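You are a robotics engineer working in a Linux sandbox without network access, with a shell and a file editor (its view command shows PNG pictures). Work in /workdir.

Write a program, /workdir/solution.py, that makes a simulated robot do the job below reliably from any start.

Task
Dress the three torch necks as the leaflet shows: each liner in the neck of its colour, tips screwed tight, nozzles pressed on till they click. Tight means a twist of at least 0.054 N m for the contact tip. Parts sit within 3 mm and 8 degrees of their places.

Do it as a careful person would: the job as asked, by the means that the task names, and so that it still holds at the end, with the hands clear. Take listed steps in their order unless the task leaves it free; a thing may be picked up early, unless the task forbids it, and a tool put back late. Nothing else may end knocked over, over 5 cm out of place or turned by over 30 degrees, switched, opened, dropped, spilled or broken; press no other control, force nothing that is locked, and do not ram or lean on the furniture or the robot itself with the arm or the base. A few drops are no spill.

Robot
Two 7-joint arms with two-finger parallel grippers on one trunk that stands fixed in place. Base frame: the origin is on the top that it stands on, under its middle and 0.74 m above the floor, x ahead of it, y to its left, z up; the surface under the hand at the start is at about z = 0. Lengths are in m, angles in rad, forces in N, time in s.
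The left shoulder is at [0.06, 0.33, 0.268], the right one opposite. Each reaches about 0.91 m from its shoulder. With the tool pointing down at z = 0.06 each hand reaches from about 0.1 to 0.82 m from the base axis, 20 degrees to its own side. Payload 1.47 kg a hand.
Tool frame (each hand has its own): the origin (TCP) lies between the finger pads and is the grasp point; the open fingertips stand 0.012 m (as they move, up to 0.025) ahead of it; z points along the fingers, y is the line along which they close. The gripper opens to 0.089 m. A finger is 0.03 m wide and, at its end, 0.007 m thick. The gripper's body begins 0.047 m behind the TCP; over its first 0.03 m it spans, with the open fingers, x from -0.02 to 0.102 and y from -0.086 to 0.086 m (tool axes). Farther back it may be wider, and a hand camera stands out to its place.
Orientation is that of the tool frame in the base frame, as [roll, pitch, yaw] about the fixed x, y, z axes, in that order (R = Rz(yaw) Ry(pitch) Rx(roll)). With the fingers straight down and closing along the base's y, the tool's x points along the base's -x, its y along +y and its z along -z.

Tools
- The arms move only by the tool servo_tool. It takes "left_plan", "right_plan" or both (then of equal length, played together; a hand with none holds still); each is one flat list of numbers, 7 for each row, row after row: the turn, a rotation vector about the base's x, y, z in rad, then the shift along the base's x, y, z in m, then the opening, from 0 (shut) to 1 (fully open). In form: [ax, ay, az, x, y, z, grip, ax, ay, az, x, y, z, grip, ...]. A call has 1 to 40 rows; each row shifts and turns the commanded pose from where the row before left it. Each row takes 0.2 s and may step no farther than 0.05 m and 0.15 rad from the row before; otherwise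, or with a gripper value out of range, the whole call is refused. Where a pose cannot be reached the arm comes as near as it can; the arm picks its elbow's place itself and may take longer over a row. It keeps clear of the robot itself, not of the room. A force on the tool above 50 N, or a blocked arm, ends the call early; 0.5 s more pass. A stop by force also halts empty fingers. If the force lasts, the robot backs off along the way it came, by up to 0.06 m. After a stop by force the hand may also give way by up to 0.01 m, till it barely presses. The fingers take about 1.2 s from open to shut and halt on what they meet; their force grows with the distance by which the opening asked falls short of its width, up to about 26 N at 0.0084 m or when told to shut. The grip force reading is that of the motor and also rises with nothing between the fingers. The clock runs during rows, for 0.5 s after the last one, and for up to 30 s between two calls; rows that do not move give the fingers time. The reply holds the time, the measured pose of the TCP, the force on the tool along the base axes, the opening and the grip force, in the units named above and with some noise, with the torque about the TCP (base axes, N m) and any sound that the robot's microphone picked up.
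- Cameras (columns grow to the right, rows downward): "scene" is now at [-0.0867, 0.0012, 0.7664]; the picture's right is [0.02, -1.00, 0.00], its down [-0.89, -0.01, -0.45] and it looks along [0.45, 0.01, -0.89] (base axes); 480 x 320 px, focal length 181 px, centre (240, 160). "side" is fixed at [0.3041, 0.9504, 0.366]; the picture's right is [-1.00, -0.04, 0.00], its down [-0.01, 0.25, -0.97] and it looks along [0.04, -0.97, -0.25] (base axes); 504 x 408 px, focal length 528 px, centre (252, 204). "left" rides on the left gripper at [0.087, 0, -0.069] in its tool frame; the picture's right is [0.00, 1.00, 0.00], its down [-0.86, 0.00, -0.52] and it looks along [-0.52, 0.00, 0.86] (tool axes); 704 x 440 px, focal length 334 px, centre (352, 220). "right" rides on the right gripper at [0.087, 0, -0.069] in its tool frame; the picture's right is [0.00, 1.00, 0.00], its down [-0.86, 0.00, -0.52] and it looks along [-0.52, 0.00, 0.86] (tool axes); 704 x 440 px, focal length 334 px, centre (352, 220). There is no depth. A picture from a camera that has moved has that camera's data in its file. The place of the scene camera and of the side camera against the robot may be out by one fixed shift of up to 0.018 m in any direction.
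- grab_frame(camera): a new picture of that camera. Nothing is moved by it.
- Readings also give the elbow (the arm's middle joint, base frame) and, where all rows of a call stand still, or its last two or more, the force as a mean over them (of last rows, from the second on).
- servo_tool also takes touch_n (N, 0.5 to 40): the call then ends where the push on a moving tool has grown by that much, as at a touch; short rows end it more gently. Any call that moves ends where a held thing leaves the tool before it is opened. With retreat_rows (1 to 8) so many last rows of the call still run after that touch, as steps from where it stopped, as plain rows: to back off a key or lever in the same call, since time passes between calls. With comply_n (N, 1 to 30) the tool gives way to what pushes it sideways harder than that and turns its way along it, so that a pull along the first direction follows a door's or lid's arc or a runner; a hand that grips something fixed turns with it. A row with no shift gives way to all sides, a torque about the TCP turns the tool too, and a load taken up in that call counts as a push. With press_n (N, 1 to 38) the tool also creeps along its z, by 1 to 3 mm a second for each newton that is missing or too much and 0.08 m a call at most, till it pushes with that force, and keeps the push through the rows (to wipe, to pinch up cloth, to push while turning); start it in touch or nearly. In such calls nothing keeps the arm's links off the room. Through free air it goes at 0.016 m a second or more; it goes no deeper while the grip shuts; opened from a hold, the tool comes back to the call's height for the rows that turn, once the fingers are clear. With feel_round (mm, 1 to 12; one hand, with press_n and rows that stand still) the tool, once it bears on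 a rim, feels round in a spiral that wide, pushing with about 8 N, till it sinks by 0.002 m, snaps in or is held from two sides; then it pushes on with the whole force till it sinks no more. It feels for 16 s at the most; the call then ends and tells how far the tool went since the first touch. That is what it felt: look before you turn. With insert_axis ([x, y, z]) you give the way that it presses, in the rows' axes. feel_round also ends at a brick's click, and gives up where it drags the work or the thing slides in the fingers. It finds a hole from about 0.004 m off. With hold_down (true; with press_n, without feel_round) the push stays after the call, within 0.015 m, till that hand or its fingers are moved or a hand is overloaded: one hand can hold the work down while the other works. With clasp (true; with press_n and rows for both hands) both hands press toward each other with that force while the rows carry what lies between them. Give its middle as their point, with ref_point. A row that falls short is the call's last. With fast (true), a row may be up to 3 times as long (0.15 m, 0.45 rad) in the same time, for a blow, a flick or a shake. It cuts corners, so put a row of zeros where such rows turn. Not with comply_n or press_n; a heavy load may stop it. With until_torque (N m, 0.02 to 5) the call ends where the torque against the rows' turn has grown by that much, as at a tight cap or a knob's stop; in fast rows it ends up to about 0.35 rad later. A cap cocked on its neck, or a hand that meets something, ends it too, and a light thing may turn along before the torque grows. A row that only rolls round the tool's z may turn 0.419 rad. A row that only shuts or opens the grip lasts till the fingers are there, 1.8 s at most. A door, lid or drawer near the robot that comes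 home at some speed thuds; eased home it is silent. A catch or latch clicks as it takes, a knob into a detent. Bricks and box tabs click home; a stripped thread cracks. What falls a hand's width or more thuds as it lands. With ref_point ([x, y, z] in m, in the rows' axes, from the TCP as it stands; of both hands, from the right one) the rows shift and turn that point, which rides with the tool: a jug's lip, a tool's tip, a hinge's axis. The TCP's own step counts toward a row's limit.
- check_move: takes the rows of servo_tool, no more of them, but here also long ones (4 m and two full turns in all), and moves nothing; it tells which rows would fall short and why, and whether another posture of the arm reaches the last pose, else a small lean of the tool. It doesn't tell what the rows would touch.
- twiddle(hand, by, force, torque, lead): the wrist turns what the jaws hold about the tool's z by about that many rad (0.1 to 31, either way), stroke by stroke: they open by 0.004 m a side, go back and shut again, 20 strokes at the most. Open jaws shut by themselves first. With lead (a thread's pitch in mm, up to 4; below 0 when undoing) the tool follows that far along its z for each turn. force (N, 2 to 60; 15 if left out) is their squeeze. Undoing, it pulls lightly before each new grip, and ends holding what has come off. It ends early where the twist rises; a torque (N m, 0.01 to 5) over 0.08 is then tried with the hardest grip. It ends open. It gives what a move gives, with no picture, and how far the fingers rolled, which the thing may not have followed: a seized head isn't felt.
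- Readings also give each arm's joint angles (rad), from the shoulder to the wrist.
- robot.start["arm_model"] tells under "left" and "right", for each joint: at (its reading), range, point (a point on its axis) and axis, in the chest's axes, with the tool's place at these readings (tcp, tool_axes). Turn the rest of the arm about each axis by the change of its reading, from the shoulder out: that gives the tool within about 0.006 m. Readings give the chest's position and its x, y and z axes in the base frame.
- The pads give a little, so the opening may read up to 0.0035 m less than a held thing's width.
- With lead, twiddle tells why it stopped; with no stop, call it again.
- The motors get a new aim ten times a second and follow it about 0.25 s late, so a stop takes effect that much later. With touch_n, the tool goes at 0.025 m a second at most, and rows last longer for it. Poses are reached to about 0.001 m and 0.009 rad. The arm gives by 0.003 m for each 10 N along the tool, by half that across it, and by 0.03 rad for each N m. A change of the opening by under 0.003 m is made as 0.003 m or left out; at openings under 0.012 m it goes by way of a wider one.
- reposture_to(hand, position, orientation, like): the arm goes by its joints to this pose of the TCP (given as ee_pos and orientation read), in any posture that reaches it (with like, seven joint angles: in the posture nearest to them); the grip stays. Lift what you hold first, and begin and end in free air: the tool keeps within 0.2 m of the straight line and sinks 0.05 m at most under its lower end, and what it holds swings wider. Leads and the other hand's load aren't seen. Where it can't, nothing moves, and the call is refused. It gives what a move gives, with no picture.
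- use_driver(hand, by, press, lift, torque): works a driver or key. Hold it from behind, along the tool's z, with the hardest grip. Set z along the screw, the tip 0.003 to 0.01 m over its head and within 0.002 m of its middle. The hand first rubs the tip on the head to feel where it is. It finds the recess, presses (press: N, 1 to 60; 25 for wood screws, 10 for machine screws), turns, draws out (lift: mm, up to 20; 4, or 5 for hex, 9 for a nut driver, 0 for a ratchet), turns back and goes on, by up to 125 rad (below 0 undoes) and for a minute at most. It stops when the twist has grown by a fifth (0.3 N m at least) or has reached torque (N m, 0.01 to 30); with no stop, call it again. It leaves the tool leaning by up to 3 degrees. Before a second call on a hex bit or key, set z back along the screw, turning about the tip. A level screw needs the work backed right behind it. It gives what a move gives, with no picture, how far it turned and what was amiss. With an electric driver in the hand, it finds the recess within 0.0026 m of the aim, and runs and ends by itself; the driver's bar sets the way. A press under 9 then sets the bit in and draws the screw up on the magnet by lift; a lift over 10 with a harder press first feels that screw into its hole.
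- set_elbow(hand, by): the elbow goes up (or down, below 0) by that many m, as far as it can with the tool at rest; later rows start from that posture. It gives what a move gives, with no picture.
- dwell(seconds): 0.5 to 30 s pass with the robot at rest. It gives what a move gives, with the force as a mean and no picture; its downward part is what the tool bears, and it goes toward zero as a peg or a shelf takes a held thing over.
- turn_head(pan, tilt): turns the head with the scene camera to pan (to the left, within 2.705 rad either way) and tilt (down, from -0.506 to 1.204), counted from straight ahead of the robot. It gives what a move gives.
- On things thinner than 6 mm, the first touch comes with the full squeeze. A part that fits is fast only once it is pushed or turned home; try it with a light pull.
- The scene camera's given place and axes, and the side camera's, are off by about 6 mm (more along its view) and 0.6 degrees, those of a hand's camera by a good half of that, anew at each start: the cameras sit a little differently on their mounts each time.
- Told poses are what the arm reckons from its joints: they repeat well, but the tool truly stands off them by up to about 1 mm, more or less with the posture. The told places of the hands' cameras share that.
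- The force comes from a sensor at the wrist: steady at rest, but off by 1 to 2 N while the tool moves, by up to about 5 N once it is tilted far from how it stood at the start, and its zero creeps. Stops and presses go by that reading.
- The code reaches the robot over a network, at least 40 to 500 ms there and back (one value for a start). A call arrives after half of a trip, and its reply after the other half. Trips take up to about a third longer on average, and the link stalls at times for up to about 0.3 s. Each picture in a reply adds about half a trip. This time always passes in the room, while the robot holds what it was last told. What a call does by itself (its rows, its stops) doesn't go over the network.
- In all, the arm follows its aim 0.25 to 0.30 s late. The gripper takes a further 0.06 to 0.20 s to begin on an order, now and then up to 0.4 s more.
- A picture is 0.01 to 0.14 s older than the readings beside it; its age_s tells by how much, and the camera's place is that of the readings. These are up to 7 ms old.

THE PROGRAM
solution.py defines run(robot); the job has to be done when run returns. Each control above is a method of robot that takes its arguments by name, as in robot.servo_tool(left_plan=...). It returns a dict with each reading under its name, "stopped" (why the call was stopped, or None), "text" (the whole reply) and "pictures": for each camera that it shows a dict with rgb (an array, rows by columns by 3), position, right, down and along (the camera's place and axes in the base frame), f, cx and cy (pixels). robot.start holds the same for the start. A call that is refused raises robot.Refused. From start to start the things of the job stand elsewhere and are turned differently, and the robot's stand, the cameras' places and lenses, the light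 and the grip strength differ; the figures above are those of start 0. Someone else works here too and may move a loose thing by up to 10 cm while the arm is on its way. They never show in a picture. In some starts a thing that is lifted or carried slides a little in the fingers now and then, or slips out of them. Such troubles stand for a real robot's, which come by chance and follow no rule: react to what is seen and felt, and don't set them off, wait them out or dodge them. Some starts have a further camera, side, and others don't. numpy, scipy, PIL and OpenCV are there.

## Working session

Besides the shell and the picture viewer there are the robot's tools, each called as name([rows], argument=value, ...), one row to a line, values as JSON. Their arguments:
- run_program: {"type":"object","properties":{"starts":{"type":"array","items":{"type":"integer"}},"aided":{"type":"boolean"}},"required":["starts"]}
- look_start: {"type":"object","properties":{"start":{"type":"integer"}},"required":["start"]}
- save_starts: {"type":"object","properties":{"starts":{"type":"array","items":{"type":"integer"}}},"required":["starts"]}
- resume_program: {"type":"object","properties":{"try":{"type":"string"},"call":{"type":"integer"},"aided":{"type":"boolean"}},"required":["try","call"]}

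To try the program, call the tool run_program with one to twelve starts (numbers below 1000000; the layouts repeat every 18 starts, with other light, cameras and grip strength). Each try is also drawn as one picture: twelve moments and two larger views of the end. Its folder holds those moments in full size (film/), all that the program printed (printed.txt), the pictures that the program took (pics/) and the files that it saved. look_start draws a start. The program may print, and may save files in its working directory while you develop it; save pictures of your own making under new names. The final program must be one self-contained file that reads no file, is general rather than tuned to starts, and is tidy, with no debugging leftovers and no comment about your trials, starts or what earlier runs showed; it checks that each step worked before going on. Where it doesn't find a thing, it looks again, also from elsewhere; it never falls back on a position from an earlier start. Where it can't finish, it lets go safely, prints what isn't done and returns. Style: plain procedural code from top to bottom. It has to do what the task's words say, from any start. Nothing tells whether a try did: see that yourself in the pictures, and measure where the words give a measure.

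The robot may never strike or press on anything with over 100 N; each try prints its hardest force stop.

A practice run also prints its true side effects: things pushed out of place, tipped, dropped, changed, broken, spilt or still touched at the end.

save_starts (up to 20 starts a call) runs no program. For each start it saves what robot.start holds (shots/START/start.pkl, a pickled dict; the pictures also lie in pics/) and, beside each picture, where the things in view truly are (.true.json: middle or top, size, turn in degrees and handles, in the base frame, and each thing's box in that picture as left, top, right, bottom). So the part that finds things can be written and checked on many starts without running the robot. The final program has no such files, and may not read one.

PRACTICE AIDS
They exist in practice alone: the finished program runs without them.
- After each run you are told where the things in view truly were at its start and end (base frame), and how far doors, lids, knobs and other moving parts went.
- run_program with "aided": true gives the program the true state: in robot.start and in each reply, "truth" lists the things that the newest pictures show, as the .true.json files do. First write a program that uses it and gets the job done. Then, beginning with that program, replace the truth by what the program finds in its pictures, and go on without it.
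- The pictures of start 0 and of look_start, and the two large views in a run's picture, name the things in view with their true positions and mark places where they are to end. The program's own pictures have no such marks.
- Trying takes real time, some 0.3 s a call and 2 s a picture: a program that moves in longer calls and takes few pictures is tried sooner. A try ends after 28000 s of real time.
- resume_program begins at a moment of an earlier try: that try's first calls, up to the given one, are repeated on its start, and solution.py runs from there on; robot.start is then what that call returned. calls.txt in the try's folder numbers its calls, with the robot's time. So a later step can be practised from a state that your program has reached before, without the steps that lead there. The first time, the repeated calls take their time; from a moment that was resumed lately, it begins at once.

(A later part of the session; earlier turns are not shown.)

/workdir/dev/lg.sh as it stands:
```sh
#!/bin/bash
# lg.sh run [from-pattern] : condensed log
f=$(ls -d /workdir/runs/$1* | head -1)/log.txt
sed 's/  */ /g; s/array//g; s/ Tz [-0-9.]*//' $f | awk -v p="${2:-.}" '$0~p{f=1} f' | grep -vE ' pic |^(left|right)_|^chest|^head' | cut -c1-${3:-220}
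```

```bash
cd /workdir && dev/lg.sh 013 | tail -70
```

```text
T 0 [-0.07, -0.07, -0.03] 26.7 | truth d=[ -0.7 169.4 0. ] tilt 0 yaw -79.0 z [0.118, 0.155]
 625 servo l 1274.4 [ 340.5 -135.6 159.9] F [-0.2, 0.3, -0.1] w 0.0048 e [ 0.4 -0.8 8.2] [ -17. 12. -400.] 
T 1 [-0.04, -0.04, -0.03] 26.5 | truth d=[ -0.7 169.4 0. ] tilt 0 yaw -79.0 z [0.118, 0.155]
 626 servo l 1276.2 [ 340.5 -135.6 159.9] F [-0.2, 0.0, -0.1] w 0.0048 e [ 0.4 -0.8 8.2] [ -17. 12. -403.] 
T 2 [-0.01, -0.04, -0.02] 26.2 | truth d=[ -0.7 169.4 0. ] tilt 0 yaw -79.0 z [0.118, 0.155]
 627 servo l 1278.0 [ 340.5 -135.6 159.9] F [0.1, 0.0, -0.1] w 0.0048 e [ 0.4 -0.8 8.2] [ -18. 11. -396.] 
T 3 [0.0, 0.01, -0.03] 26.2 | truth d=[ -0.7 169.4 0. ] tilt 0 yaw -79.0 z [0.118, 0.155]
 629 servo l 1280.6 [ 340.5 -135.6 159.9] F [0.1, 0.2, -0.1] w 0.0048 e [ 0.4 -0.8 8.2] [ -18. 10. -396.] 
T 4 [-0.03, 0.01, -0.03] 26.3 | truth d=[ -0.7 169.4 0. ] tilt 0 yaw -79.0 z [0.118, 0.155]
 630 servo l 1282.4 [ 340.5 -135.7 159.9] F [0.0, -0.2, -0.1] w 0.0048 e [ 0.4 -0.9 8.2] [ -19. 10. -397.] 
T 5 [0.03, -0.01, -0.03] 26.1 | truth d=[ -0.7 169.4 0. ] tilt 0 yaw -79.0 z [0.118, 0.155]
 631 servo l 1284.2 [ 340.5 -135.7 159.9] F [0.0, 0.0, -0.1] w 0.0048 e [ 0.4 -0.9 8.2] [ -19. 9. -399.] 
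T 6 [0.02, 0.01, -0.02] 26.4 | truth d=[ -0.7 169.4 0. ] tilt 0 yaw -79.0 z [0.118, 0.155]
 632 servo l 1286.0 [ 340.5 -135.7 159.9] F [0.2, -0.2, -0.2] w 0.0048 e [ 0.4 -0.9 8.2] [ -20. 9. -399.] 
T 7 [0.05, 0.04, -0.03] 26.6 | truth d=[ -0.7 169.4 0. ] tilt 0 yaw -79.0 z [0.118, 0.155]
 634 servo l 1288.7 [ 340.5 -135.7 159.9] F [0.1, -0.3, 0.0] w 0.0048 e [ 0.4 -0.9 8.2] [ -19. 8. -398.] 
T 8 [0.07, 0.02, -0.03] 25.9 | truth d=[ -0.7 169.4 0. ] tilt 0 yaw -79.0 z [0.118, 0.155]
 635 servo l 1290.5 [ 340.5 -135.7 159.9] F [0.1, 0.1, 0.1] w 0.0048 e [ 0.4 -0.9 8.2] [ -19. 8. -402.] 
T 9 [-0.01, 0.01, -0.03] 26.1 | truth d=[ -0.7 169.4 0. ] tilt 0 yaw -79.0 z [0.118, 0.155]
 636 servo l 1292.3 [ 340.4 -135.9 159.9] F [0.0, 0.4, 0.1] w 0.0048 e [ 0.3 -1.1 8.2] [ -20. 6. -395.] 
T 10 [-0.03, 0.0, -0.03] 27.2 | truth d=[ -0.7 169.4 0. ] tilt 0 yaw -79.0 z [0.118, 0.155]
 637 servo l 1294.1 [ 340.4 -135.9 159.9] F [-0.1, 0.0, -0.4] w 0.0048 e [ 0.3 -1.1 8.2] [ -19. 6. -395.] 
T 11 [0.01, -0.02, -0.03] 26.2 | truth d=[ -0.7 169.4 0. ] tilt 0 yaw -79.0 z [0.118, 0.155]
 639 servo l 1296.5 [ 340.3 -135.9 159.9] F [-0.1, 0.0, -0.4] w 0.024 e [ 0.2 -1.1 8.2] [ -19. 6. -395.] 
 640 twidd l 1324.5 [ 340.7 -135.8 159.9] F [-0.2, 0.0, 0.1] w 0.0128 {'torque': 0.09} e [ 0.6 -1. 8.2] [ -19. 13. -120.] ['fingers rolled: 6.004', 'strokes: 3']
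clock: 1324.5
fingers rolled: 6.004
strokes: 3
| truth d=[-0.7 84.4 0. ] tilt 0 yaw -74.0 z [0.118, 0.155]
 642 servo l 1327.4 [ 340.3 -135.9 184.7] F [-0.1, 0.0, -0.5] w 0.024 {'touch_n': 6} e [ 0.3 -0.3 0. ] [-1. 7. 1.] 
 643 servo l 1329.6 [ 340.4 -136. 157.7] F [-0.1, 0.2, 0.0] w 0.024 {'touch_n': 6} e [ 0.4 -0.4 -0.8] [1. 6. 1.] 
 644 servo l 1331.5 [ 340.2 -136.1 158. ] F [0.0, 0.2, -0.2] w 0.0048 e [ 0.2 -0.5 -0.5] [ 1. -2. 1.] 
 645 servo l 1333.3 [ 340.1 -136.1 158. ] F [0.0, 0.3, 0.0] w 0.0048 e [ 0.1 -0.5 -0.5] [ 1. -2. -4.] 
T 0 [-0.03, 0.0, -0.03] 26.5 | truth d=[-0.7 84.4 0. ] tilt 0 yaw -74.0 z [0.118, 0.155]
 646 servo l 1335.1 [ 340.1 -136.1 157.9] F [0.1, 0.3, 0.3] w 0.0048 e [ 0.1 -0.5 -0.6] [ 1. -2. 5.] 
T 1 [-0.03, 0.02, -0.03] 26.7 | truth d=[-0.7 84.4 0. ] tilt 0 yaw -74.0 z [0.118, 0.155]
 647 servo l 1336.9 [ 340.5 -136. 158. ] F [0.0, 0.0, -0.1] w 0.0048 e [ 0.5 -0.4 -0.5] [-2. 6. -1.] 
T 2 [0.02, -0.01, -0.03] 26.7 | truth d=[-0.7 84.4 0. ] tilt 0 yaw -74.0 z [0.118, 0.155]
 648 servo l 1338.7 [ 340.4 -136. 157.9] F [-0.2, -0.2, -0.1] w 0.0048 e [ 0.4 -0.4 -0.6] [-1. 5. 4.] 
T 3 [0.04, -0.03, -0.03] 26.6 | truth d=[ -0.7 169.4 0. ] tilt 0 yaw -79.0 z [0.118, 0.155]
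 650 servo l 1341.3 [ 340.5 -136. 157.9] F [0.0, -0.1, -0.1] w 0.0048 e [ 0.5 -0.4 -0.6] [ 0. 5. -3.] 
T 4 [0.02, -0.01, -0.02] 26.3 | truth d=[ -0.7 169.4 0. ] tilt 0 yaw -79.0 z [0.118, 0.155]
 651 servo l 1343.1 [ 340.5 -136. 157.9] F [0.1, -0.1, -0.1] w 0.0048 e [ 0.5 -0.4 -0.6] [ 1. 5. -3.] 
T 5 [0.02, 0.01, -0.03] 26.1 | truth d=[ -0.7 169.4 0. ] tilt 0 yaw -79.0 z [0.118, 0.155]
 652 servo l 1344.9 [ 340.4 -136.1 158. ] F [-0.3, 0.0, -0.1] w 0.0048 e [ 0.4 -0.5 -0.5] [ 0. 5. -1.] 
T 6 [0.0, -0.05, -0.03] 26.6 | truth d=[ -0.7 169.4 0. ] tilt 0 yaw -79.0 z [0.118, 0.155]
 653 servo l 1346.7 [ 340.3 -136.1 157.9] F [0.3, 0.1, -0.2] w 0.0048 e [ 0.3 -0.5 -0.6] [1. 5. 4.] 
T 7 [0.0, 0.04, -0.03] 26.4 | truth d=[ -0.7 169.4 0. ] tilt 0 yaw -79.0 z [0.118, 0.155]
 655 servo l 1349.4 [ 340.4 -136.1 158. ] F [-0.1, 0.1, -0.2] w 0.0048 e [ 0.4 -0.5 -0.5] [ 1. 5. -3.] 
T 8 [0.0, -0.02, -0.03] 26.4 | truth d=[ -0.7 169.4 0. ] tilt 0 yaw -79.0 z [0.118, 0.155]
 656 servo l 1351.2 [ 340.4 -136.1 158. ] F [0.1, 0.0, -0.4] w 0.0048 e [ 0.4 -0.5 -0.5] [1. 4. 0.] 
T 9 [0.01, 0.01, -0.03] 26.6 | truth d=[ -0.7 169.4 0. ] tilt 0 yaw -79.0 z [0.118, 0.155]
 657 servo l 1353.0 [ 340.4 -136.1 158.2] F [0.0, -0.2, 0.0] w 0.0048 e [ 0.4 -0.5 -0.3] [-1. 4. 2.] 
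T 10 [0.04, -0.01, -0.02] 26.5 | truth d=[ -0.7 169.4 0. ] tilt 0 yaw -79.0 z [0.118, 0.155]
 658 servo l 1354.8 [ 340.1 -136.1 158.4] F [-0.2, -0.1, -0.3] w 0.0048 e [ 0.1 -0.5 -0.1] [-1. 4. 3.] 
T 11 [0.03, -0.03, -0.02] 26.4 | truth d=[ -0.7 169.4 0. ] tilt 0 yaw -79.0 z [0.118, 0.155]
 660 servo l 1357.4 [ 340.1 -136.1 158.3] F [-0.2, 0.0, -0.2] w 0.0048 e [ 0.1 -0.5 -0.2] [1. 3. 1.] 
T 12 [0.0, -0.03, -0.02] 25.9 | truth d=[ -0.7 169.4 0. ] tilt 0 yaw -79.0 z [0.118, 0.155]
 661 servo l 1359.2 [ 340.1 -136.1 158.3] F [-0.1, 0.1, 0.1] w 0.0048 e [ 0.1 -0.5 -0.2] [1. 2. 1.] 
T 13 [-0.02, -0.02, -0.03] 26.4 | truth d=[ -0.7 169.4 0. ] tilt 0 yaw -79.0 z [0.118, 0.155]
 662 servo l 1361.0 [ 340.2 -136.1 158.3] F [-0.3, 0.3, -0.1] w 0.0048 e [ 0.2 -0.5 -0.2] [2. 2. 2.] 
T 14 [-0.04, -0.04, -0.03] 26.0 | truth d=[ -0.7 169.4 0. ] tilt 0 yaw -79.0 z [0.118, 0.155]
 663 servo l 1362.8 [ 340.2 -136.1 158.3] F [-0.1, -0.2, -0.2] w 0.0048 e [ 0.2 -0.5 -0.2] [ 1. 2. -3.] 
T 15 [0.05, -0.02, -0.03] 26.0 | truth d=[ -0.7 169.4 0. ] tilt 0 yaw -79.0 z [0.118, 0.155]
 665 servo l 1365.3 [ 340.2 -136.1 158.3] F [-0.1, -0.2, -0.2] w 0.024 e [ 0.2 -0.5 -0.2] [ 1. 2. -3.] 
 666 twidd l 1382.2 [ 340.9 -135.7 158.4] F [-0.1, 0.7, -0.1] w 0.0128 {'torque': 0.15} e [ 0.9 -0.1 -0.1] [ 2. 7. -912.] ['fingers rolled: 3.002', 'strokes: 3']
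| truth d=[ -0.7 169.4 0. ] tilt 0 yaw -79.0 z [0.118, 0.155]
 668 twidd l 1405.3 [ 340.9 -135.9 158.3] F [0.0, 0.2, -0.1] w 0.0128 {'torque': 0.3} e [ 0. -0.2 -0.1] [ -2. -7. 140.] ['fingers rolled: 3.002', 'strokes: 3']
| truth d=[ -0.7 169.4 0. ] tilt 0 yaw -79.0 z [0.118, 0.155]
cpu 1 wall 416
```

```bash
cd /workdir && cat src/10_geometry.py src/20_arms.py src/30_shapes.py
```

```text
from itertools import product

import cv2
import numpy as np
from scipy.spatial.transform import Rotation

MM = 0.001
X, Y, Z = np.eye(3)
DOWN = np.diag([-1.0, 1.0, -1.0])
HANDS = ("left", "right")
OPEN = 0.0888


# ---------------------------------------------------------------- geometry

def unit(v):
    v = np.asarray(v, float)
    return v / (np.linalg.norm(v, axis=-1, keepdims=True) + 1e-12)


def norm(v):
    return np.linalg.norm(v, axis=-1)


def turn(rotvec):
    return Rotation.from_rotvec(rotvec).as_matrix()


def rotvec(R):
    return Rotation.from_matrix(R).as_rotvec()


def pose(R=np.eye(3), p=(0, 0, 0)):
    T = np.eye(4)
    T[:3, :3] = R
    T[:3, 3] = p
    return T


def inverse(T):
    return pose(T[:3, :3].T, -T[:3, :3].T @ T[:3, 3])


def apply(T, points):
    return np.asarray(points) @ T[:3, :3].T + T[:3, 3]


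def shifted(T, shift):
    return pose(T[:3, :3], T[:3, 3] + shift)


def frame(axis, hint=(0.6, 0.48, 0.64)):
    """Axes with z along `axis` and x as near to `hint` as can be."""
    z = unit(axis)
    y = unit(np.cross(z, hint))
    return np.stack([np.cross(y, z), y, z], axis=-1)


def ramp(values, zero, one):
    return np.clip((values - zero) / (one - zero), 0, 1)


def grid(*axes):
    return np.stack(np.meshgrid(*axes, indexing="ij"), axis=-1)


def heading(angle):
    return np.stack([np.cos(angle), np.sin(angle), 0.0 * angle], axis=-1)


def swing(a, b):
    """The shortest rotation that takes direction a to direction b."""
    axis = np.cross(a, b)
    return turn(unit(axis) * np.arctan2(norm(axis), np.dot(a, b)))


def box(T, low, high):
    """A box between two corners given in the axes of T: its pose and its half sizes."""
    low, high = np.array(low, float), np.array(high, float)
    return T @ pose(p=(low + high) / 2), np.abs(high - low) / 2


def stack(boxes):
    return np.array([b[0] for b in boxes]), np.array([b[1] for b in boxes])


def point_gaps(points, boxes):
    """Distance of each point from each box."""
    poses, halves = stack(boxes)
    local = np.einsum("...mi,mij->...mj", points[..., None, :] - poses[:, :3, 3], poses[:, :3, :3])
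    outside = np.abs(local) - halves
    return norm(np.maximum(outside, 0)) + np.minimum(outside.max(-1), 0)


def box_gaps(frames, carried, boxes):
    """Least gap between the boxes and the boxes carried square in each of the frames (separating axes)."""
    own_poses, own_halves = stack(carried)
    gaps = np.full(len(frames), 1.0)
    own = frames[:, :3, :3].transpose(0, 2, 1)
    reach = (norm(own_poses[:, :3, 3]) + norm(own_halves)).max()
    distances = point_gaps(frames[:, :3, 3], boxes)
    for (T, half), distance in zip(boxes, distances.T):
        near = distance < reach + 0.04
        a, b = own[near], T[:3, :3].T
        crossed = unit(np.cross(a[:, :, None], b[None, None]).reshape(-1, 9, 3))
        axes = np.concatenate([a, np.broadcast_to(b, a.shape), crossed], axis=1)
        local = axes @ a.transpose(0, 2, 1)
        apart = np.abs(axes @ (frames[near, :3, 3] - T[:3, 3])[..., None] + local @ own_poses[:, :3, 3].T)
        apart -= np.abs(local) @ own_halves.T + (np.abs(axes @ b.T) @ half)[..., None]
        apart[norm(axes) < 0.5] = -1
        gaps[near] = np.minimum(gaps[near], apart.max(1).min(1))
    return gaps


def box_hits(origin, directions, T, half):
    """How far the rays run till they meet the box; infinite where they miss."""
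    start = apply(inverse(T), origin)
    along = directions @ T[:3, :3] + 1e-12
    a, b = (-half - start) / along, (half - start) / along
    enter, leave = np.minimum(a, b).max(-1), np.maximum(a, b).min(-1)
    return np.where((enter < leave) & (enter > 0), enter, np.inf)


def ball_hits(origin, directions, centre, size):
    along = directions @ (centre - origin)
    depth = size ** 2 - norm(centre - origin) ** 2 + along ** 2
    return np.where((depth > 0) & (along > size), along - np.sqrt(np.abs(depth)), np.inf)


def climb(score, starts, spread, rounds=5, count=80):
    """The best row found by trying rows ever closer around the best ones so far, and its score."""
    random = np.random.default_rng(len(starts))
    rows = np.array(starts, float)
    for level in range(rounds):
        leaders = rows[np.argsort(-score(rows))[:max(1, 6 - 2 * level)]]
        tries = leaders[np.arange(count) % len(leaders)]
        rows = np.vstack([leaders, tries + random.normal(size=tries.shape) * spread * 0.6 ** level])
    scores = score(rows)
    return rows[scores.argmax()], scores.max()


# ---------------------------------------------------------------- the arms

def arm_model(start, hand):
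    """Joint axes of one arm at its start posture, and balls that cover its links."""
    model = start["arm_model"][hand]
    chest = pose(np.array(start["chest axes"]).T, start["chest position"])
    points = apply(chest, model["point"])
    axes = unit(np.array(model["axis"]) @ chest[:3, :3].T)
    tool = chest @ pose(turn(rotvec(np.array(model["tool_axes"]).T)), model["tcp"])
    shoulder, upper, elbow, wrist, flange = points[[1, 2, 3, 5, 6]]
    forearm = axes[4] * np.dot(elbow - wrist, axes[4])
    balls = [(0, shoulder * [1, 1, k], 0.06) for k in (0.1, 0.3, 0.5, 0.7)]
    balls += [(1, shoulder + k * axes[1], 0.058) for k in (-0.045, 0, 0.045)]
    balls += [(2, shoulder + k * (upper - shoulder), 0.062) for k in (0.3, 0.55, 0.8)]
    balls += [(3, elbow + k * axes[3], 0.055) for k in (-0.04, 0.04)]
    balls += [(4, wrist + k * forearm, 0.055) for k in (0.9, 0.7, 0.5)]
    balls += [(5, wrist + 0.25 * forearm, 0.06), (5, wrist, 0.065)]
    balls += [(6, flange - k * tool[:3, 2], 0.046) for k in (0.0, 0.05, 0.1)]
    links, centres, radii = (np.array(column) for column in zip(*balls))
    return {"points": points, "axes": axes, "at": np.array(model["at"]), "range": np.array(model["range"]),
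            "tool": tool, "links": links, "centres": centres, "radii": radii, "side": np.sign(axes[0, 2])}


def link_motions(arm, joints):
    """For each posture, how the base and the seven links have moved since the start."""
    angles = np.atleast_2d(joints) - arm["at"]
    motions = np.tile(np.eye(4), (len(angles), 8, 1, 1))
    for i, (point, axis) in enumerate(zip(arm["points"], arm["axes"])):
        K = np.cross(np.eye(3), axis)
        a = angles[:, i, None, None]
        step = motions[:, i + 1]
        step[:, :3, :3] += np.sin(a) * K + (1 - np.cos(a)) * (K @ K)
        step[:, :3, 3] = point - step[:, :3, :3] @ point
        motions[:, i + 1] = motions[:, i] @ step
    return motions


def tool_poses(arm, joints):
    return link_motions(arm, joints)[:, 7] @ arm["tool"]


def arm_balls(arm, joints):
    motions = link_motions(arm, joints)[:, arm["links"]]
    return np.einsum("nkij,kj->nki", motions[..., :3, :3], arm["centres"]) + motions[..., :3, 3]


def solve_joints(arm, targets, seeds, rounds=25):
    """Postures near the seeds that reach the targets, with the upper arm's twist kept; and which ones do."""
    joints = np.array(seeds, float)
    for _ in range(rounds):
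        motions = link_motions(arm, joints)
        tool = motions[:, 7] @ arm["tool"]
        error = np.hstack([targets[:, :3, 3] - tool[:, :3, 3],
                           0.2 * rotvec(targets[:, :3, :3] @ tool[:, :3, :3].transpose(0, 2, 1))])
        axes = np.einsum("nkij,kj->nki", motions[:, :7, :3, :3], arm["axes"])
        points = np.einsum("nkij,kj->nki", motions[:, :7, :3, :3], arm["points"]) + motions[:, :7, :3, 3]
        J = np.concatenate([np.cross(axes, tool[:, None, :3, 3] - points), 0.2 * axes], axis=2)
        J[:, 2] = 0
        normal = J.transpose(0, 2, 1) @ J + 1e-4 * np.eye(6)
        step = (J @ np.linalg.solve(normal, error[..., None]))[..., 0]
        joints += step / np.maximum(1, np.abs(step).max(1, keepdims=True) / 0.5)
    joints[:, 0::2] = (joints[:, 0::2] + np.pi) % (2 * np.pi) - np.pi
    return joints, norm(error) < 0.5 * MM


def elbow_up_seeds(arm, targets, twist, wrist=0):
    """Rough elbow-up postures for the targets; `wrist` is 1 or -1 to turn it over, which reaches closer to the base."""
    reach = targets[:, :3, 3] - 0.247 * targets[:, :3, 2] - arm["points"][1]
    bearing = np.arctan2(reach[:, 1], reach[:, 0])
    seeds = np.tile([0, 0, twist, 1.9, 2.6 * wrist, -0.4 if wrist else 1.2, 0], (len(targets), 1)).astype(float)
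    seeds[:, 0] = arm["side"] * bearing
    seeds[:, 1] = 2.6 * (norm(reach[:, :2]) - 0.42)
    seeds[:, 3] = 1.9 - 2.5 * (norm(reach[:, :2]) - 0.4)
    tool = tool_poses(arm, seeds)
    across = np.einsum("nji,nj->ni", tool[:, :3, :3], targets[:, :3, 0])
    seeds[:, 6] = np.sign(arm["axes"][6] @ arm["tool"][:3, 2]) * np.arctan2(across[:, 1], across[:, 0])
    return seeds


def joint_margin(arm, joints):
    return np.minimum(joints - arm["range"][:, 0], arm["range"][:, 1] - joints).min(-1)


def finger_end(width):
    """How far the fingertips stand ahead of the TCP at this opening."""
    return np.sqrt(0.055 ** 2 - (0.035465 - (OPEN - min(width, OPEN)) / 2) ** 2) - 0.0299


def finger_boxes(width):
    """The two fingers with their ribs, in the tool frame."""
    boxes = []
    for side in (1, -1):
        tip = pose(p=(0, side * width / 2, finger_end(width)))
        boxes.append(box(tip, [-16 * MM, 0, 0], np.array([16, side * 7, -42]) * MM))
        boxes.append(box(tip, np.array([-8, side * 7, -12]) * MM, np.array([8, side * 14, -42]) * MM))
    return boxes


def gripper_boxes(width):
    """Fingers, links, body and camera, in the tool frame."""
    end, half = finger_end(width) / MM, width / MM / 2
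    links = 55 + 0.72 * half
    corners = [([-17, -half - 24, end - 42], [17, half + 24, end - 54]),
               ([-19, -half - 36, end - 54], [19, half + 36, end - 70]),
               ([-18, -links, end - 66], [18, links, -102]),
               ([-28, -55, -55], [28, 55, -90]), ([-40, -55, -90], [40, 55, -155]),
               ([68, -17, -60], [105, 17, -102]), ([30, -8, -80], [85, 8, -132]), ([-59, -22, -78], [-30, 22, -120])]
    return finger_boxes(width) + [box(np.eye(4), np.array(a) * MM, np.array(b) * MM) for a, b in corners]


def disc_boxes(centre, radius, height):
    """Four boxes that together cover an upright cylinder."""
    corner = np.array([radius, 0.42 * radius, 0])
    return [box(pose(turn(k * np.pi / 4 * Z), centre), -corner, corner + height * Z) for k in range(4)]


def stand_boxes(arms):
    """The camera mast and the flanges that the arms stand on."""
    boxes = disc_boxes(np.zeros(3), 0.05, 0.055)
    boxes.append(box(np.eye(4), [-0.09, -0.04, 0.05], [0.06, 0.045, 0.105]))
    boxes.append(box(pose(turn(-0.12 * Y)), [-0.03, -0.025, 0.1], [0.025, 0.025, 0.85]))
    for arm in arms.values():
        boxes += disc_boxes(arm["points"][0] * [1, 1, 0], 0.068, 0.01)
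    return boxes


# ---------------------------------------------------------------- shapes of the parts

# Outer profile from foot to top as (height, radius), and the bores at the foot and at the top, in mm.
LINER = ([(0, 2.5), (50, 2.5)], (0, 0))
SHAPES = {
    "blue liner": LINER, "red liner": LINER, "yellow liner": LINER,
    "ring": ([(0, 11.5), (12, 11.5)], (7.3, 7.3)),
    "diffuser": ([(0, 10), (14, 10)], (7.3, 7.3)),
    "tip": ([(0, 6.6), (14, 6.6), (14, 6), (25.4, 6), (37.2, 3.6)], (4.5, 0)),
    "nozzle": ([(0, 12.8), (12, 12.8), (12, 12), (32, 12), (54, 9.3)], (0, 7.6)),
    "collar": ([(77, 11.2), (92, 11.2)], (0, 0)),
    "stem": ([(92, 6.85), (117, 6.85), (118.5, 5.65), (118.5, 4.25), (127, 4.0)], (0, 0)),
}
# The height of each part's foot when it is home, and how much of its length the fingers leave bare to put it there.
SEATS = {"blue liner": 0.092, "red liner": 0.092, "yellow liner": 0.092,
         "ring": 0.092, "diffuser": 0.104, "tip": 0.118, "nozzle": 0.104}
BARE = {"blue liner": 0.034, "red liner": 0.034, "yellow liner": 0.034,
        "ring": 0.003, "diffuser": 0.004, "tip": 0.016, "nozzle": 0.027}


def profile(kind):
    return np.array(SHAPES[kind][0], float) * MM


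def length(kind):
    return profile(kind)[-1, 0]


def radius(kind):
    return profile(kind)[:, 1].max()


def middle(kind, T):
    return apply(T, length(kind) / 2 * Z)


def part_box(kind, T, margin=0.0):
    r = radius(kind) + margin
    return box(T, [-r, -r, profile(kind)[0, 0] - margin], [r, r, length(kind) + margin])


def flipped(kind, T):
    """The same room taken up, end for end."""
    return T @ pose(turn(np.pi * X), length(kind) * Z)


def inside_solid(kind, points, eyes):
    """Whether the way from each point to its eye leads through the solid; all in the solid's axes."""
    heights, radii = profile(kind).T
    rays = eyes[:, None] - points
    nearest = -(points[..., :2] * rays[..., :2]).sum(-1) / ((rays[..., :2] ** 2).sum(-1) + 1e-12)
    steps = np.concatenate([np.maximum(nearest, 2e-4)[..., None], (heights - points[..., 2:]) / (rays[..., 2:] + 1e-12)], axis=-1)
    probes = points[..., None, :] + steps[..., None] * rays[..., None, :]
    wall = np.interp(probes[..., 2], heights + np.linspace(-1e-6, 1e-6, len(heights)), radii, left=0, right=0)
    off_axis = norm(probes[..., :2])
    through_bore = (off_axis[..., 1:] < (min(SHAPES[kind][1]) + 0.1) * MM).all(-1)
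    return ((steps > 1e-4) & (steps < 1) & (off_axis < wall - 0.2 * MM)).any(-1) & ~through_bore


def contour(kind, eyes, spacing):
    """Points on the edges that a round solid shows to each eye, their directions, which are seen, which bound it."""
    corners = profile(kind)
    bearing, distance = np.arctan2(eyes[:, 1], eyes[:, 0])[:, None], norm(eyes[:, :2])[:, None] + 1e-9
    points, tangents, seen, bounding = [], [], [], []

    def add(angles, r, h, tangent, visible, outer):
        c, s = np.cos(angles), np.sin(angles)
        points.append(np.stack([r * c, r * s, h + 0 * c], -1))
        tangents.append(np.stack([tangent[0] * c - tangent[1] * s, tangent[0] * s + tangent[1] * c, tangent[2] + 0 * c], -1))
        seen.append(np.broadcast_to(visible, c.shape))
        bounding.append(np.broadcast_to(outer, c.shape))

    for low, high in zip(corners, corners[1:]):
        count = int((high[0] - low[0]) / spacing)
        if count:
            h, r = (low + (np.arange(count)[:, None] + 0.5) / count * (high - low)).T
            slope = (high[1] - low[1]) / (high[0] - low[0])
            cosine = (r + (eyes[:, 2:] - h) * slope) / distance
            for side in (1, -1):
                add(bearing + side * np.arccos(np.clip(cosine, -1, 1)), r, h, (slope, 0, 1), np.abs(cosine) < 1, True)
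    faces = unit(np.diff(np.vstack([corners[0] * [1, 0], corners, corners[-1] * [1, 0]]), axis=0))
    for (h, r), below, above in zip(corners, faces, faces[1:]):
        if below[1] * above[0] - below[0] * above[1] > 0.4:
            angles = bearing + np.linspace(0, 2 * np.pi, max(8, int(6.28 * r / spacing)), endpoint=False)
            facing = [face[0] * (distance * np.cos(angles - bearing) - r) - face[1] * (eyes[:, 2:] - h) > 0
                      for face in (below, above)]
            add(angles, r, h, (0, 1, 0), facing[0] | facing[1], facing[0] != facing[1])
    for bore, h, side in zip(np.array(SHAPES[kind][1]) * MM, corners[[0, -1], 0], (-1, 1)):
        if bore:
            angles = bearing + np.linspace(0, 2 * np.pi, max(8, int(4 * bore / spacing)), endpoint=False)
            rise = side * (eyes[:, 2:] - h)
            through = 2 * min(SHAPES[kind][1]) * MM * np.cos(angles - bearing) * rise > 1.1 * length(kind) * distance
            add(angles, bore, h, (0, 1, 0), (rise > 0.3 * distance) | ((rise < 0) & through), False)
    return tuple(np.concatenate(column, axis=1) for column in (points, tangents, seen, bounding))
```

```bash
cd /workdir && cat src/40_vision.py src/45_colours.py src/50_room.py src/55_parts.py
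```

```text
# ---------------------------------------------------------------- pictures and edges

CAMERA = pose(turn(-0.54314 * Y) @ turn(np.pi / 2 * Z), [0.08665, 0, -0.0697])


def make_view(picture, mount, width):
    """A hand camera's picture with the camera's and the tool's pose."""
    axes = turn(rotvec(np.array([picture["right"], picture["down"], picture["along"]]).T))
    tool = pose(axes, picture["position"]) @ inverse(CAMERA)
    rgb = cv2.GaussianBlur(np.asarray(picture["rgb"], np.float32) / 255, (0, 0), 0.6)
    return {"rgb": rgb, "tool": tool, "camera": tool @ mount, "width": width, "f": picture["f"],
            "centre": np.array([picture["cx"], picture["cy"]]) - 0.5,
            "depth": np.full(rgb.shape[:2], 9, np.float32)}


def eye(view):
    return view["camera"][:3, 3]


def project(view, points):
    q = apply(inverse(view["camera"]), points)
    return q[..., :2] / np.maximum(q[..., 2:], 1e-3) * view["f"] + view["centre"]


def rays(view, uv):
    flat = (np.asarray(uv) - view["centre"]) / view["f"]
    return unit(np.concatenate([flat, np.ones_like(flat[..., :1])], -1) @ view["camera"][:3, :3].T)


def on_level(view, uv, height):
    """Where the lines of sight through these pixels meet a level plane."""
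    along = rays(view, uv)
    return eye(view) + along * (height - eye(view)[2]) / np.minimum(along[..., 2:], -1e-3)


def in_picture(view, uv, border=3):
    return ((uv > border) & (uv < 2 * view["centre"] - border)).all(-1)


def sample(image, uv, how=cv2.INTER_LINEAR):
    flat = np.clip(uv, -9, 9999).astype(np.float32).reshape(-1, 2)
    maps = np.resize(flat, (len(flat) // 256 + 1, 256, 2))
    values = cv2.remap(image, maps, None, how, borderMode=cv2.BORDER_REPLICATE)
    return values.reshape(-1, *image.shape[2:])[:len(flat)].reshape(np.shape(uv)[:-1] + image.shape[2:])


def depth_picture(view, boxes, balls=()):
    """For each pixel, how far away the nearest of these things is."""
    rows, columns = view["rgb"].shape[:2]
    pixels = grid(np.arange(1, rows, 2) - 0.5, np.arange(1, columns, 2) - 0.5)[..., ::-1]
    directions = rays(view, pixels)
    depth = np.full(pixels.shape[:2], np.inf, np.float32)
    for T, half in boxes:
        uv = project(view, apply(T, grid(*[[-1, 1]] * 3).reshape(-1, 3) * half)) / 2
        low, high = np.clip([uv.min(0) - 1, uv.max(0) + 2], 0, 9999).astype(int)
        patch = np.s_[low[1]:high[1], low[0]:high[0]]
        depth[patch] = np.minimum(depth[patch], box_hits(eye(view), directions[patch], T, half))
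    for centre, size in balls:
        depth = np.minimum(depth, ball_hits(eye(view), directions, centre, size))
    depth = cv2.erode(np.minimum(depth, 9).astype(np.float32), np.ones((3, 3), np.uint8))
    return cv2.resize(depth, (columns, rows), interpolation=cv2.INTER_NEAREST)


def in_sight(view, points):
    """Which points lie in the picture and are hidden by nothing known."""
    uv = project(view, points)
    return in_picture(view, uv) & (norm(points - eye(view)) < sample(view["depth"], uv, cv2.INTER_NEAREST) + 2 * MM)


def image_edges(view, points, tangents):
    """Pixels of edge points, and the directions across the edges there."""
    uv = project(view, points)
    along = unit(project(view, points + tangents * 1e-4) - uv)
    return uv, along[..., ::-1] * [1, -1]


def find_edges(view, uv, normals, reach):
    """How far along each normal the likeliest edge lies, and how strong it is."""
    steps = np.arange(-reach - 1, reach + 1.01, 0.5)
    line = uv[:, None] + steps[None, :, None] * normals[:, None]
    along = (normals[:, ::-1] * [1, -1])[:, None]
    values = sum(sample(view["rgb"], line + k * along, cv2.INTER_CUBIC) for k in (-1, 0, 1)) / 3
    slope = norm(values[:, 2:] - values[:, :-2])
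    steps = steps[1:-1]
    peak = (slope[:, 1:-1] >= slope[:, :-2]) & (slope[:, 1:-1] >= slope[:, 2:])
    merit = peak * np.sqrt(slope[:, 1:-1]) * np.exp(-0.7 * (steps[1:-1] / reach) ** 2)
    best = merit.argmax(1) + 1
    a, b, c = (slope[np.arange(len(uv)), best + k] for k in (-1, 0, 1))
    return steps[best] + 0.5 * np.clip(0.5 * (a - c) / (a - 2 * b + c - 1e-9), -1, 1), b * (merit.max(1) > 0)


def fit_edges(items, spread, reaches):
    """Adjust unknowns, expected near zero within `spread`, till the items' edges lie on those in the pictures.

    An item is a view, a function that gives its edges for a pose, and a function that gives its pose for the
    unknowns. Returns the unknowns and, for each item, the share of its edges that were found.
    """
    spread = np.array(spread, float)
    x = np.zeros(len(spread))
    for reach in reaches:
        slopes, offsets, weights, counts = [np.zeros((0, len(x)))], [[]], [[]], []
        for view, edges, place in items:
            T = place(x * spread)
            points, tangents = edges(view, T)
            counts.append(len(points))
            if len(points):
                uv, normals = image_edges(view, apply(T, points), tangents @ T[:3, :3].T)
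                offset, strength = find_edges(view, uv, normals, reach)
                moved = [project(view, apply(place((x + 0.01 * d) * spread), points)) for d in np.eye(len(x))]
                slopes.append(((np.array(moved) - uv) * normals).sum(-1).T / 0.01)
                offsets.append(offset)
                weights.append(np.clip(strength / 0.04 - 0.3, 0, 1))
        J, offset, weight = np.vstack(slopes), np.concatenate(offsets), np.concatenate(weights)
        step = np.zeros(len(x))
        for _ in range(6):
            w = weight / (1 + ((offset - J @ step) / (0.2 + 0.25 * reach)) ** 2) ** 2
            step = np.linalg.solve(J.T @ (w[:, None] * J) + np.eye(len(x)), J.T @ (w * offset) - x)
        x += step
    found = np.split(weight * (np.abs(offset - J @ step) < 0.9), np.cumsum(counts)[:-1])
    return x * spread, [share.sum() / max(len(share), 12) for share in found]


def finger_edges(view, T):
    """Straight edges of the two fingers that the hand's own camera sees against the room."""
    lines = [((16, 7, -16.9), (16, 7, -5.4), 16), ((16, 2.8, -2.93), (16, 5.8, -2.93), 5),
             ((9, 0, -1.97), (-9, 0, -1.97), 16), ((-14.15, 0, -8), (-14.15, 0, -30), 16)]
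    if view["width"] < 0.06:
        lines += [((7.9, 13, -11.9), (7.9, 11.5, -11.9), 5), ((7.9, 14, -13.9), (7.9, 14, -25.9), 16)]
    points = np.vstack([np.linspace(a, b, n) for a, b, n in lines]) * MM + [0, view["width"] / 2, finger_end(view["width"])]
    tangents = np.vstack([np.tile(unit(np.subtract(b, a)), (n, 1)) for a, b, n in lines])
    return np.vstack([points, points * [1, -1, 1]]), np.vstack([tangents, tangents * [1, -1, 1]])


def camera_mount(views):
    """Where the camera truly sits on its hand, from the fingers' edges in views taken with the told mount."""
    def mount(x):
        return CAMERA @ pose(turn(x[3:]), x[:3])

    def contrast(x):
        total = 0
        for view in views:
            T = view["camera"] @ inverse(mount(x))
            points, tangents = finger_edges(view, T)
            uv, normals = image_edges(view, apply(T, points), tangents @ T[:3, :3].T)
            inner, outer = np.sort([sample(view["rgb"], uv + k * normals).max(-1) for k in (-3, 3)], axis=0)
            total += np.clip(np.log((outer + 0.02) / (inner + 0.02)), 0, 0.7).mean()
        return total

    shifts = np.arange(-8, 8.1, 1.6) * MM
    first = max((np.array([a, b, c, 0, 0, 0]) for a in shifts for b in shifts for c in shifts[1::2]), key=contrast)
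    items = [(view, finger_edges, lambda x, view=view: view["camera"] @ inverse(mount(first + x))) for view in views]
    x, found = fit_edges(items, [0.01] * 3 + [0.01] * 3, (5, 4, 3, 2, 1.5, 1.5))
    return mount(first + x), np.mean(found)


# ---------------------------------------------------------------- colours

# Ranges of lightness, red over blue and green over both, as logarithms of the ratio to the table's colour.
COLOURS = {
    "table": ((-0.7, 0.6), (-0.1, 0.1), (-0.08, 0.08)),
    "black": ((-9, -0.6), (-0.3, 0.5), (-0.2, 0.15)),
    "plain": ((-9, 9), (0.13, 0.6), (-0.16, 0.1)),
    "paper": ((-0.35, 9), (0.16, 0.52), (-0.13, 0.07)),
    "copper": ((-1.2, 9), (0.55, 1.5), (-0.2, 0.06)),
    "warm": ((-9, 9), (0.82, 9), (-9, 9)),
    "wood": ((-0.6, 9), (0.55, 1.0), (-0.1, 0.09)),
    "red": ((-9, 9), (0.5, 9), (-9, -0.19)),
    "yellow": ((-9, 9), (0.6, 9), (0.17, 9)),
    "blue": ((-9, 9), (-9, -0.15), (-0.3, 0.2)),
}
PAINT = {"blue liner": "blue", "red liner": "red", "yellow liner": "yellow",
         "ring": "black", "diffuser": "plain", "tip": "copper", "nozzle": "plain"}


def table_tint(views):
    """The table's colour as this camera shows it."""
    points = grid(np.arange(0.05, 0.5, 0.01), np.arange(-0.45, 0.45, 0.01), [0.0]).reshape(-1, 3)
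    colours = [sample(view["rgb"], project(view, points))[in_sight(view, points)] for view in views]
    return np.log(np.median(np.vstack(colours), axis=0) + 0.02)


def likeness(view, colour):
    """For each pixel, from 0 to 1, how well it fits the named colour."""
    if "tones" not in view:
        r, g, b = cv2.split(np.log(view["rgb"] + 0.02) - view["tint"].astype(np.float32))
        light, warm, green = (r + g + b) / 3, r - b, g - (r + b) / 2
        table = (np.hypot(warm, green) < 0.06) & (np.abs(light) < 0.5)
        view["tones"] = [light - (np.median(light[table]) if table.mean() > 0.05 else 0), warm, green]
    if colour not in view:
        view[colour] = np.ones_like(view["tones"][0])
        for tone, (low, high), soft in zip(view["tones"], COLOURS[colour], (0.12, 0.05, 0.03)):
            view[colour] *= ramp(tone, low - soft, low + soft) * ramp(tone, high + soft, high - soft)
    return view[colour]


def colour_at(views, colour, points):
    """How well the points fit the colour in the views that show them."""
    total, count = 0, 0
    for view in views:
        seen = in_sight(view, points)
        total = total + seen * sample(likeness(view, colour), project(view, points))
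        count = count + seen
    return total / (count + 0.5)


def grain(view):
    """For each pixel, the direction across the edge there, as cosine and sine of twice its angle."""
    if "grain" not in view:
        image = cv2.GaussianBlur(np.sqrt(view["rgb"]), (0, 0), 0.5)
        dx, dy = (cv2.Sobel(image, cv2.CV_32F, *order, scale=1 / 8) for order in ((1, 0), (0, 1)))
        xx, yy, xy = ((a * b).sum(-1) for a, b in ((dx, dx), (dy, dy), (dx, dy)))
        view["grain"] = cv2.GaussianBlur(np.dstack([xx - yy, 2 * xy]) / (xx + yy + 0.018 ** 2)[..., None], (0, 0), 0.7)
    return view["grain"]


# ---------------------------------------------------------------- the fixture, the block and the leaflet

NECK_COLOURS = ("blue", "red", "yellow")
COLLAR_TOP, STUD_TOP, NECK_PITCH, BLOCK_TOP, BLOCK_FLOOR = 0.092, 0.127, 0.085, 0.022, 0.004
LEAFLET_HALF, LEAFLET_SLANT, LEAFLET_LEAN = 0.21, 0.325, 0.61
PLAN_STEP = 0.003


def table_plan(height):
    return grid(np.arange(-0.05, 0.75, PLAN_STEP), np.arange(-0.6, 0.6, PLAN_STEP), [height])[:, :, 0]


def solid_edges(kind, others=()):
    """The edge function of a round solid, for fit_edges; other solids, as (kind, pose), may hide it."""
    def edges(view, T):
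        points, tangents, seen, _ = contour(kind, apply(inverse(T), eye(view))[None], 1.5 * MM)
        keep = seen[0] & in_sight(view, apply(T, points[0]))
        for name, U in [(kind, T), *others]:
            keep &= ~inside_solid(name, apply(inverse(U) @ T, points), apply(inverse(U), eye(view))[None])[0]
        return points[0, keep], tangents[0, keep]
    return edges


def collar_spots(views, colour):
    """The places where a collar of this colour may stand, each with its likelihood."""
    plan = table_plan(COLLAR_TOP - 0.007)
    top, low = (colour_at(views, colour, plan + k * Z) for k in (0.003, -0.003))
    fit = cv2.blur(top * low, (7, 7))
    fit -= cv2.blur(fit, (21, 21))
    peak = (fit == cv2.dilate(fit, np.ones((15, 15)))) & (fit > 0.05)
    return list(zip(plan[peak] * [1, 1, 0], fit[peak]))


def find_necks(views):
    """The foot of each neck's axis on the table, by the colour of its collar; None unless they make a row."""
    rows = []
    for (a, fit_a), (b, fit_b), (c, fit_c) in product(*(collar_spots(views, colour) for colour in NECK_COLOURS)):
        gaps = np.sort(norm(np.array([a - b, b - c, c - a])))
        if np.abs(gaps - np.array([1, 1, 2]) * NECK_PITCH).max() < 9 * MM:
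            rows.append((fit_a + fit_b + fit_c, (a, b, c)))
    if not rows:
        return None
    necks = {}
    for colour, foot in zip(NECK_COLOURS, max(rows, key=lambda row: row[0])[1]):
        items = [(view, solid_edges(kind), lambda x: pose(p=foot + x)) for view in views for kind in ("collar", "stem")]
        necks[colour] = foot + fit_edges(items, [4 * MM, 4 * MM, 1 * MM], (4, 3, 2, 1.5))[0] * [1, 1, 0]
    return necks


def fixture_boxes(views, necks):
    """The plate, the bar and the pipes, on that side of the row of necks where the bar is seen."""
    feet = np.array(list(necks.values()))
    row = np.linalg.svd(feet - feet.mean(0))[2][0]
    top = grid([0.036, 0.041], np.linspace(-0.11, 0.11, 12), [0.032]).reshape(-1, 3)
    T = max((pose(frame(Z, side * np.cross(row, Z)), feet.mean(0)) for side in (1, -1)),
            key=lambda T: colour_at(views, "paper", apply(T, top)).mean())
    pipes = [box(pose(T[:3, :3], foot), [-0.009, -0.013, 0], [0.038, 0.013, 0.07]) for foot in feet]
    return [box(T, [-0.028, -0.138, 0], [0.063, 0.138, 0.009]), box(T, [-0.008, -0.121, 0], [0.047, 0.121, 0.033])] + pipes


def find_rectangle(views, colour, face, half, margin, starts):
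    """Where a flat face of one colour stands: the pose of its foot on the table, or None.

    `face` is the pose of its middle over that foot; the search begins at the rows of x, y and heading in `starts`.
    """
    steps = np.linspace(-0.94, 0.94, 12)
    rim = np.vstack([grid(steps, [-1, 1], [0]).reshape(-1, 3), grid([-1, 1], steps, [0]).reshape(-1, 3)])
    outward = np.trunc(rim)
    rim = rim * [*half, 0]

    def score(rows):
        along = heading(rows[:, 2])[:, None]
        core, inner, outer = (rows[:, None] * [1, 1, 0] + p[:, :1] * along + p[:, 1:2] * np.cross(Z, along) + p[:, 2:] * Z
                              for p in (apply(face, q) for q in (0.6 * rim, rim - margin * outward, rim + margin * outward)))
        return (0.5 * colour_at(views, colour, core) + colour_at(views, colour, inner) - colour_at(views, "table", inner)
                - colour_at(views, colour, outer) + 0.5 * colour_at(views, "table", outer)).mean(1)

    def edges(view, T):
        seen = in_sight(view, apply(T, rim))
        return rim[seen], np.cross(Z, outward)[seen]

    def foot(row):
        return pose(turn(row[2] * Z), row * [1, 1, 0])

    row, fit = climb(score, starts, [3 * margin, 3 * margin, 0.15], 7, 200)
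    items = [(view, edges, lambda x: foot(row + x) @ face) for view in views]
    return foot(row + fit_edges(items, [margin, margin, 0.03], (8, 5, 3, 2))[0]) if fit > 0.5 else None


def find_block(views):
    """The wooden block that holds the liners, as a box."""
    plan = table_plan(BLOCK_TOP)[::4, ::4]
    spots = np.vstack([plan[colour_at(views, "wood", plan) > 0.55], np.zeros(3)])
    starts = [(x, y, bearing) for x, y, _ in spots for bearing in np.arange(0, np.pi, 0.26)]
    T = find_rectangle(views, "wood", pose(p=BLOCK_TOP * Z), (0.075, 0.016), 0.004, starts)
    return None if T is None else box(T, [-0.076, -0.017, 0], [0.076, 0.017, BLOCK_TOP])


def find_leaflet(views):
    """The standing leaflet, as a slab behind its face."""
    lean = pose(turn((LEAFLET_LEAN - np.pi / 2) * Y))
    starts = grid(np.arange(0.2, 0.75, 0.03), np.arange(-0.45, 0.5, 0.06), np.linspace(-0.8, 0.8, 7)).reshape(-1, 3)
    T = find_rectangle(views, "paper", lean @ pose(p=LEAFLET_SLANT / 2 * X), (LEAFLET_SLANT / 2, LEAFLET_HALF), 0.008, starts)
    side = LEAFLET_HALF + 0.006
    return None if T is None else box(T @ lean, [-0.004, -side, -0.17], [LEAFLET_SLANT + 0.008, side, 0.004])


# ---------------------------------------------------------------- finding the loose parts

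SURE = 0.45


def as_row(kind, T):
    """A pose as the row that the searches work on: the part's middle, then its axis."""
    return np.concatenate([middle(kind, T), T[:3, 2]])


def as_pose(kind, row):
    return pose(frame(row[3:]), row[:3] - unit(row[3:]) * length(kind) / 2)


def mirror_fit(view, feet, axes):
    """How well the view shows the room's light on plated nozzles where they mirror upward, and the table elsewhere."""
    heights = np.linspace(0.03, 0.97, 12) * length("nozzle")
    radii = np.interp(heights, *profile("nozzle").T)
    sight = unit(eye(view) - feet - axes * length("nozzle") / 2)
    aside = unit(np.cross(axes, sight))
    sines = np.linspace(-0.93, 0.93, 12)[:, None]
    normals = sines * aside[:, None] + np.sqrt(1 - sines ** 2) * np.cross(aside, axes)[:, None]
    upward = 2 * (normals * sight[:, None]).sum(-1) * normals[..., 2] - sight[:, 2:]
    points = (feet[:, None] + heights[:, None] * axes[:, None])[:, :, None] + radii[:, None, None] * normals[:, None]
    weights = np.clip(5 * upward, -1, 1)[:, None] * in_sight(view, points)
    plain = sample(likeness(view, "plain"), project(view, points))
    return (weights * plain).mean((1, 2)) / 0.6 - (np.maximum(weights, 0) * (1 - plain)).mean((1, 2))


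def outline_fit(view, kind, rows, on_table=True, covers=()):
    """How well the part's edges, its colour and the table around it fit the view, for each row; 1 at best.

    `covers` are solids, as (kind, pose), that may hide some of it.
    """
    axes = frame(rows[:, 3:])
    feet = rows[:, :3] - axes[..., 2] * length(kind) / 2
    spacing = np.clip(4 * norm(rows[0, :3] - eye(view)) / view["f"], 2 * MM, 3.5 * MM)
    points, tangents, seen, bounding = contour(kind, np.einsum("ni,nij->nj", eye(view) - feet, axes), spacing)
    points, tangents = feet[:, None] + points @ axes.transpose(0, 2, 1), tangents @ axes.transpose(0, 2, 1)
    uv, normals = image_edges(view, points, tangents)
    for name, T in covers:
        seen = seen & ~inside_solid(name, apply(inverse(T), points), apply(inverse(T), eye(view))[None])
    shown = seen & in_sight(view, points)

    def mean(values, weights):
        least = (0.6 if "liner" in kind else 0.85) * (weights * seen).sum(1)
        return (values * weights * shown).sum(1) / np.maximum((weights * shown).sum(1), least + 1e-6)

    doubled = np.stack([normals[..., 0] ** 2 - normals[..., 1] ** 2, 2 * normals[..., 0] * normals[..., 1]], -1)
    edges = mean((sample(grain(view), uv) * doubled).sum(-1), np.where(bounding, 1, 0.5))
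    if not on_table and kind in ("ring", "diffuser", "nozzle"):
        return edges
    inward = project(view, rows[:, :3])[:, None] - uv
    normals *= np.sign((normals * inward).sum(-1, keepdims=True))
    own, beyond = likeness(view, "warm" if kind == "tip" and not on_table else PAINT[kind]), uv - 2.5 * normals
    outer = sample(own, beyond)
    if on_table:
        bare = sample(view["depth"], beyond, cv2.INTER_NEAREST) > 8
        outer = np.where(bare, 1 - sample(likeness(view, "table"), beyond), outer)
    if kind == "nozzle":
        return (edges + mirror_fit(view, feet, axes[..., 2]) - mean(outer, bounding)) / 1.7
    inner = (sample(own, uv + 1.5 * normals) + sample(own, uv + 0.4 * inward)) / 2
    return (edges + mean(inner - outer, bounding)) / 2


def rests(kind):
    """The ways a part comes to rest: the height of its middle, and its axis' rise."""
    if "liner" in kind:
        return [(BLOCK_FLOOR + length(kind) / 2, 1), (radius(kind), 0)]
    return [(length(kind) / 2, 1), (radius(kind), 0)] + [(length(kind) / 2, -1)] * (kind == "nozzle")


def best_rest(view, kind, uv):
    """The resting pose near this pixel that fits the view best, as a row, and its fit."""
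    found = []
    for height, rise in rests(kind):
        centre = on_level(view, uv, height)
        reach = 0.12 * length(kind) + 1.5 * MM
        axes = [rise * Z] if rise else heading(np.arange(0, 2 * np.pi, 0.2))
        spread = np.array([reach, reach, 0, 0, 0, 0] if rise else [reach, reach, 0, 0.15, 0.15, 0])
        starts = [np.concatenate([centre, axis]) for axis in axes]
        row, fit = climb(lambda rows: outline_fit(view, kind, rows), starts, spread, 4, 30 if rise else 48)
        if kind in ("tip", "nozzle") and not rise:
            row, fit = max((climb(lambda rows: outline_fit(view, kind, rows), [row * [1, 1, 1, k, k, k]], spread / 3, 3, 30)
                            for k in (1, -1)), key=lambda pair: pair[1])
        found.append((row, fit))
    return max(found, key=lambda pair: pair[1])


def blobs(view, kind, covered):
    """The middles of the patches of this part's colour and size that nothing known explains."""
    mask = (likeness(view, PAINT[kind]) > 0.5) & ~covered
    mask = cv2.morphologyEx(mask.astype(np.uint8), cv2.MORPH_CLOSE, np.ones((3, 3)))
    _, _, stats, centres = cv2.connectedComponentsWithStats(mask)
    for area, uv in zip(stats[1:, cv2.CC_STAT_AREA], centres[1:]):
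        place = on_level(view, uv, radius(kind))
        away = norm(place - eye(view))
        size = area * (away / view["f"]) ** 2 / radius(kind) ** 2
        if 0.8 < size < 6 + 6 * length(kind) / radius(kind) and away < 0.7 and eye(view)[2] > 0.4 * away and -0.1 < place[0] < 0.66 and in_picture(view, uv, 12):
            yield uv


def follow(view, kind, T):
    """The part near where it was known to be, if need be end for end: its fit and its pose."""
    swivel = 0.05 * (abs(T[2, 2]) < 0.95)
    spread = np.array([2 * MM, 2 * MM, 0, swivel, swivel, 0])
    row, fit = max((climb(lambda rows: outline_fit(view, kind, rows), [as_row(kind, T) * [1, 1, 1, k, k, k]], spread, 5, 40)
                    for k in ((1, -1) if swivel and kind in ("tip", "nozzle") else (1,))), key=lambda pair: pair[1])
    return fit, kind, as_pose(kind, row)


def detect_parts(view, block, known=()):
    """The parts that one view shows, as (fit, kind, pose), the best first; `known` are those to be expected."""
    clutter = view["depth"] < 8
    on_block = depth_picture(view, [block] if block else []) <= view["depth"]
    found = [follow(view, kind, T) for kind, T in known if in_picture(view, project(view, middle(kind, T)))]
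    for kind in PAINT:
        for uv in blobs(view, kind, clutter & ~on_block if "liner" in kind else clutter):
            row, fit = best_rest(view, kind, uv)
            found.append((fit, kind, as_pose(kind, row)))
    kept = []
    for fit, kind, T in sorted(found, key=lambda entry: -entry[0]):
        if fit > 0.2 and not any(overlap(kind, T, other, U) or (kind == other and "liner" in kind) for _, other, U in kept):
            kept.append((fit, kind, T))
    return kept


def free_fit(views, kind, T):
    """The pose near this one, leaning any way, that fits the views best, and its fit."""
    def score(rows):
        rise = np.abs(unit(rows[:, 3:])[:, 2])
        lowest = rows[:, 2] - rise * length(kind) / 2 - np.sqrt(1 - rise ** 2) * radius(kind)
        return np.mean([outline_fit(view, kind, rows) for view in views], axis=0) - ramp(lowest, -1 * MM, -8 * MM)

    sight = unit(eye(views[0]) - middle(kind, T))
    axes = [np.cos(rise) * heading(angle) + np.sin(rise) * Z for rise in (-0.4, 0, 0.4, 0.8, 1.3) for angle in np.arange(0, 6.2, 0.35)]
    starts = [np.concatenate([middle(kind, T) + k * sight, axis]) for k in np.arange(-0.024, 0.04, 0.004) for axis in axes]
    row, fit = climb(score, starts + [as_row(kind, T)], np.array([3 * MM] * 3 + [0.15] * 3), 7, 200)
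    return as_pose(kind, row * ([1, 1, 1] + [-1 if row[5] < 0 and kind not in ("tip", "nozzle") else 1] * 3)), fit


def overlap(kind, T, other, U):
    """Whether two parts in these poses would take up the same room."""
    return min(point_gaps(middle(kind, T), [part_box(other, U)])[0], point_gaps(middle(other, U), [part_box(kind, T)])[0]) < 1 * MM
```

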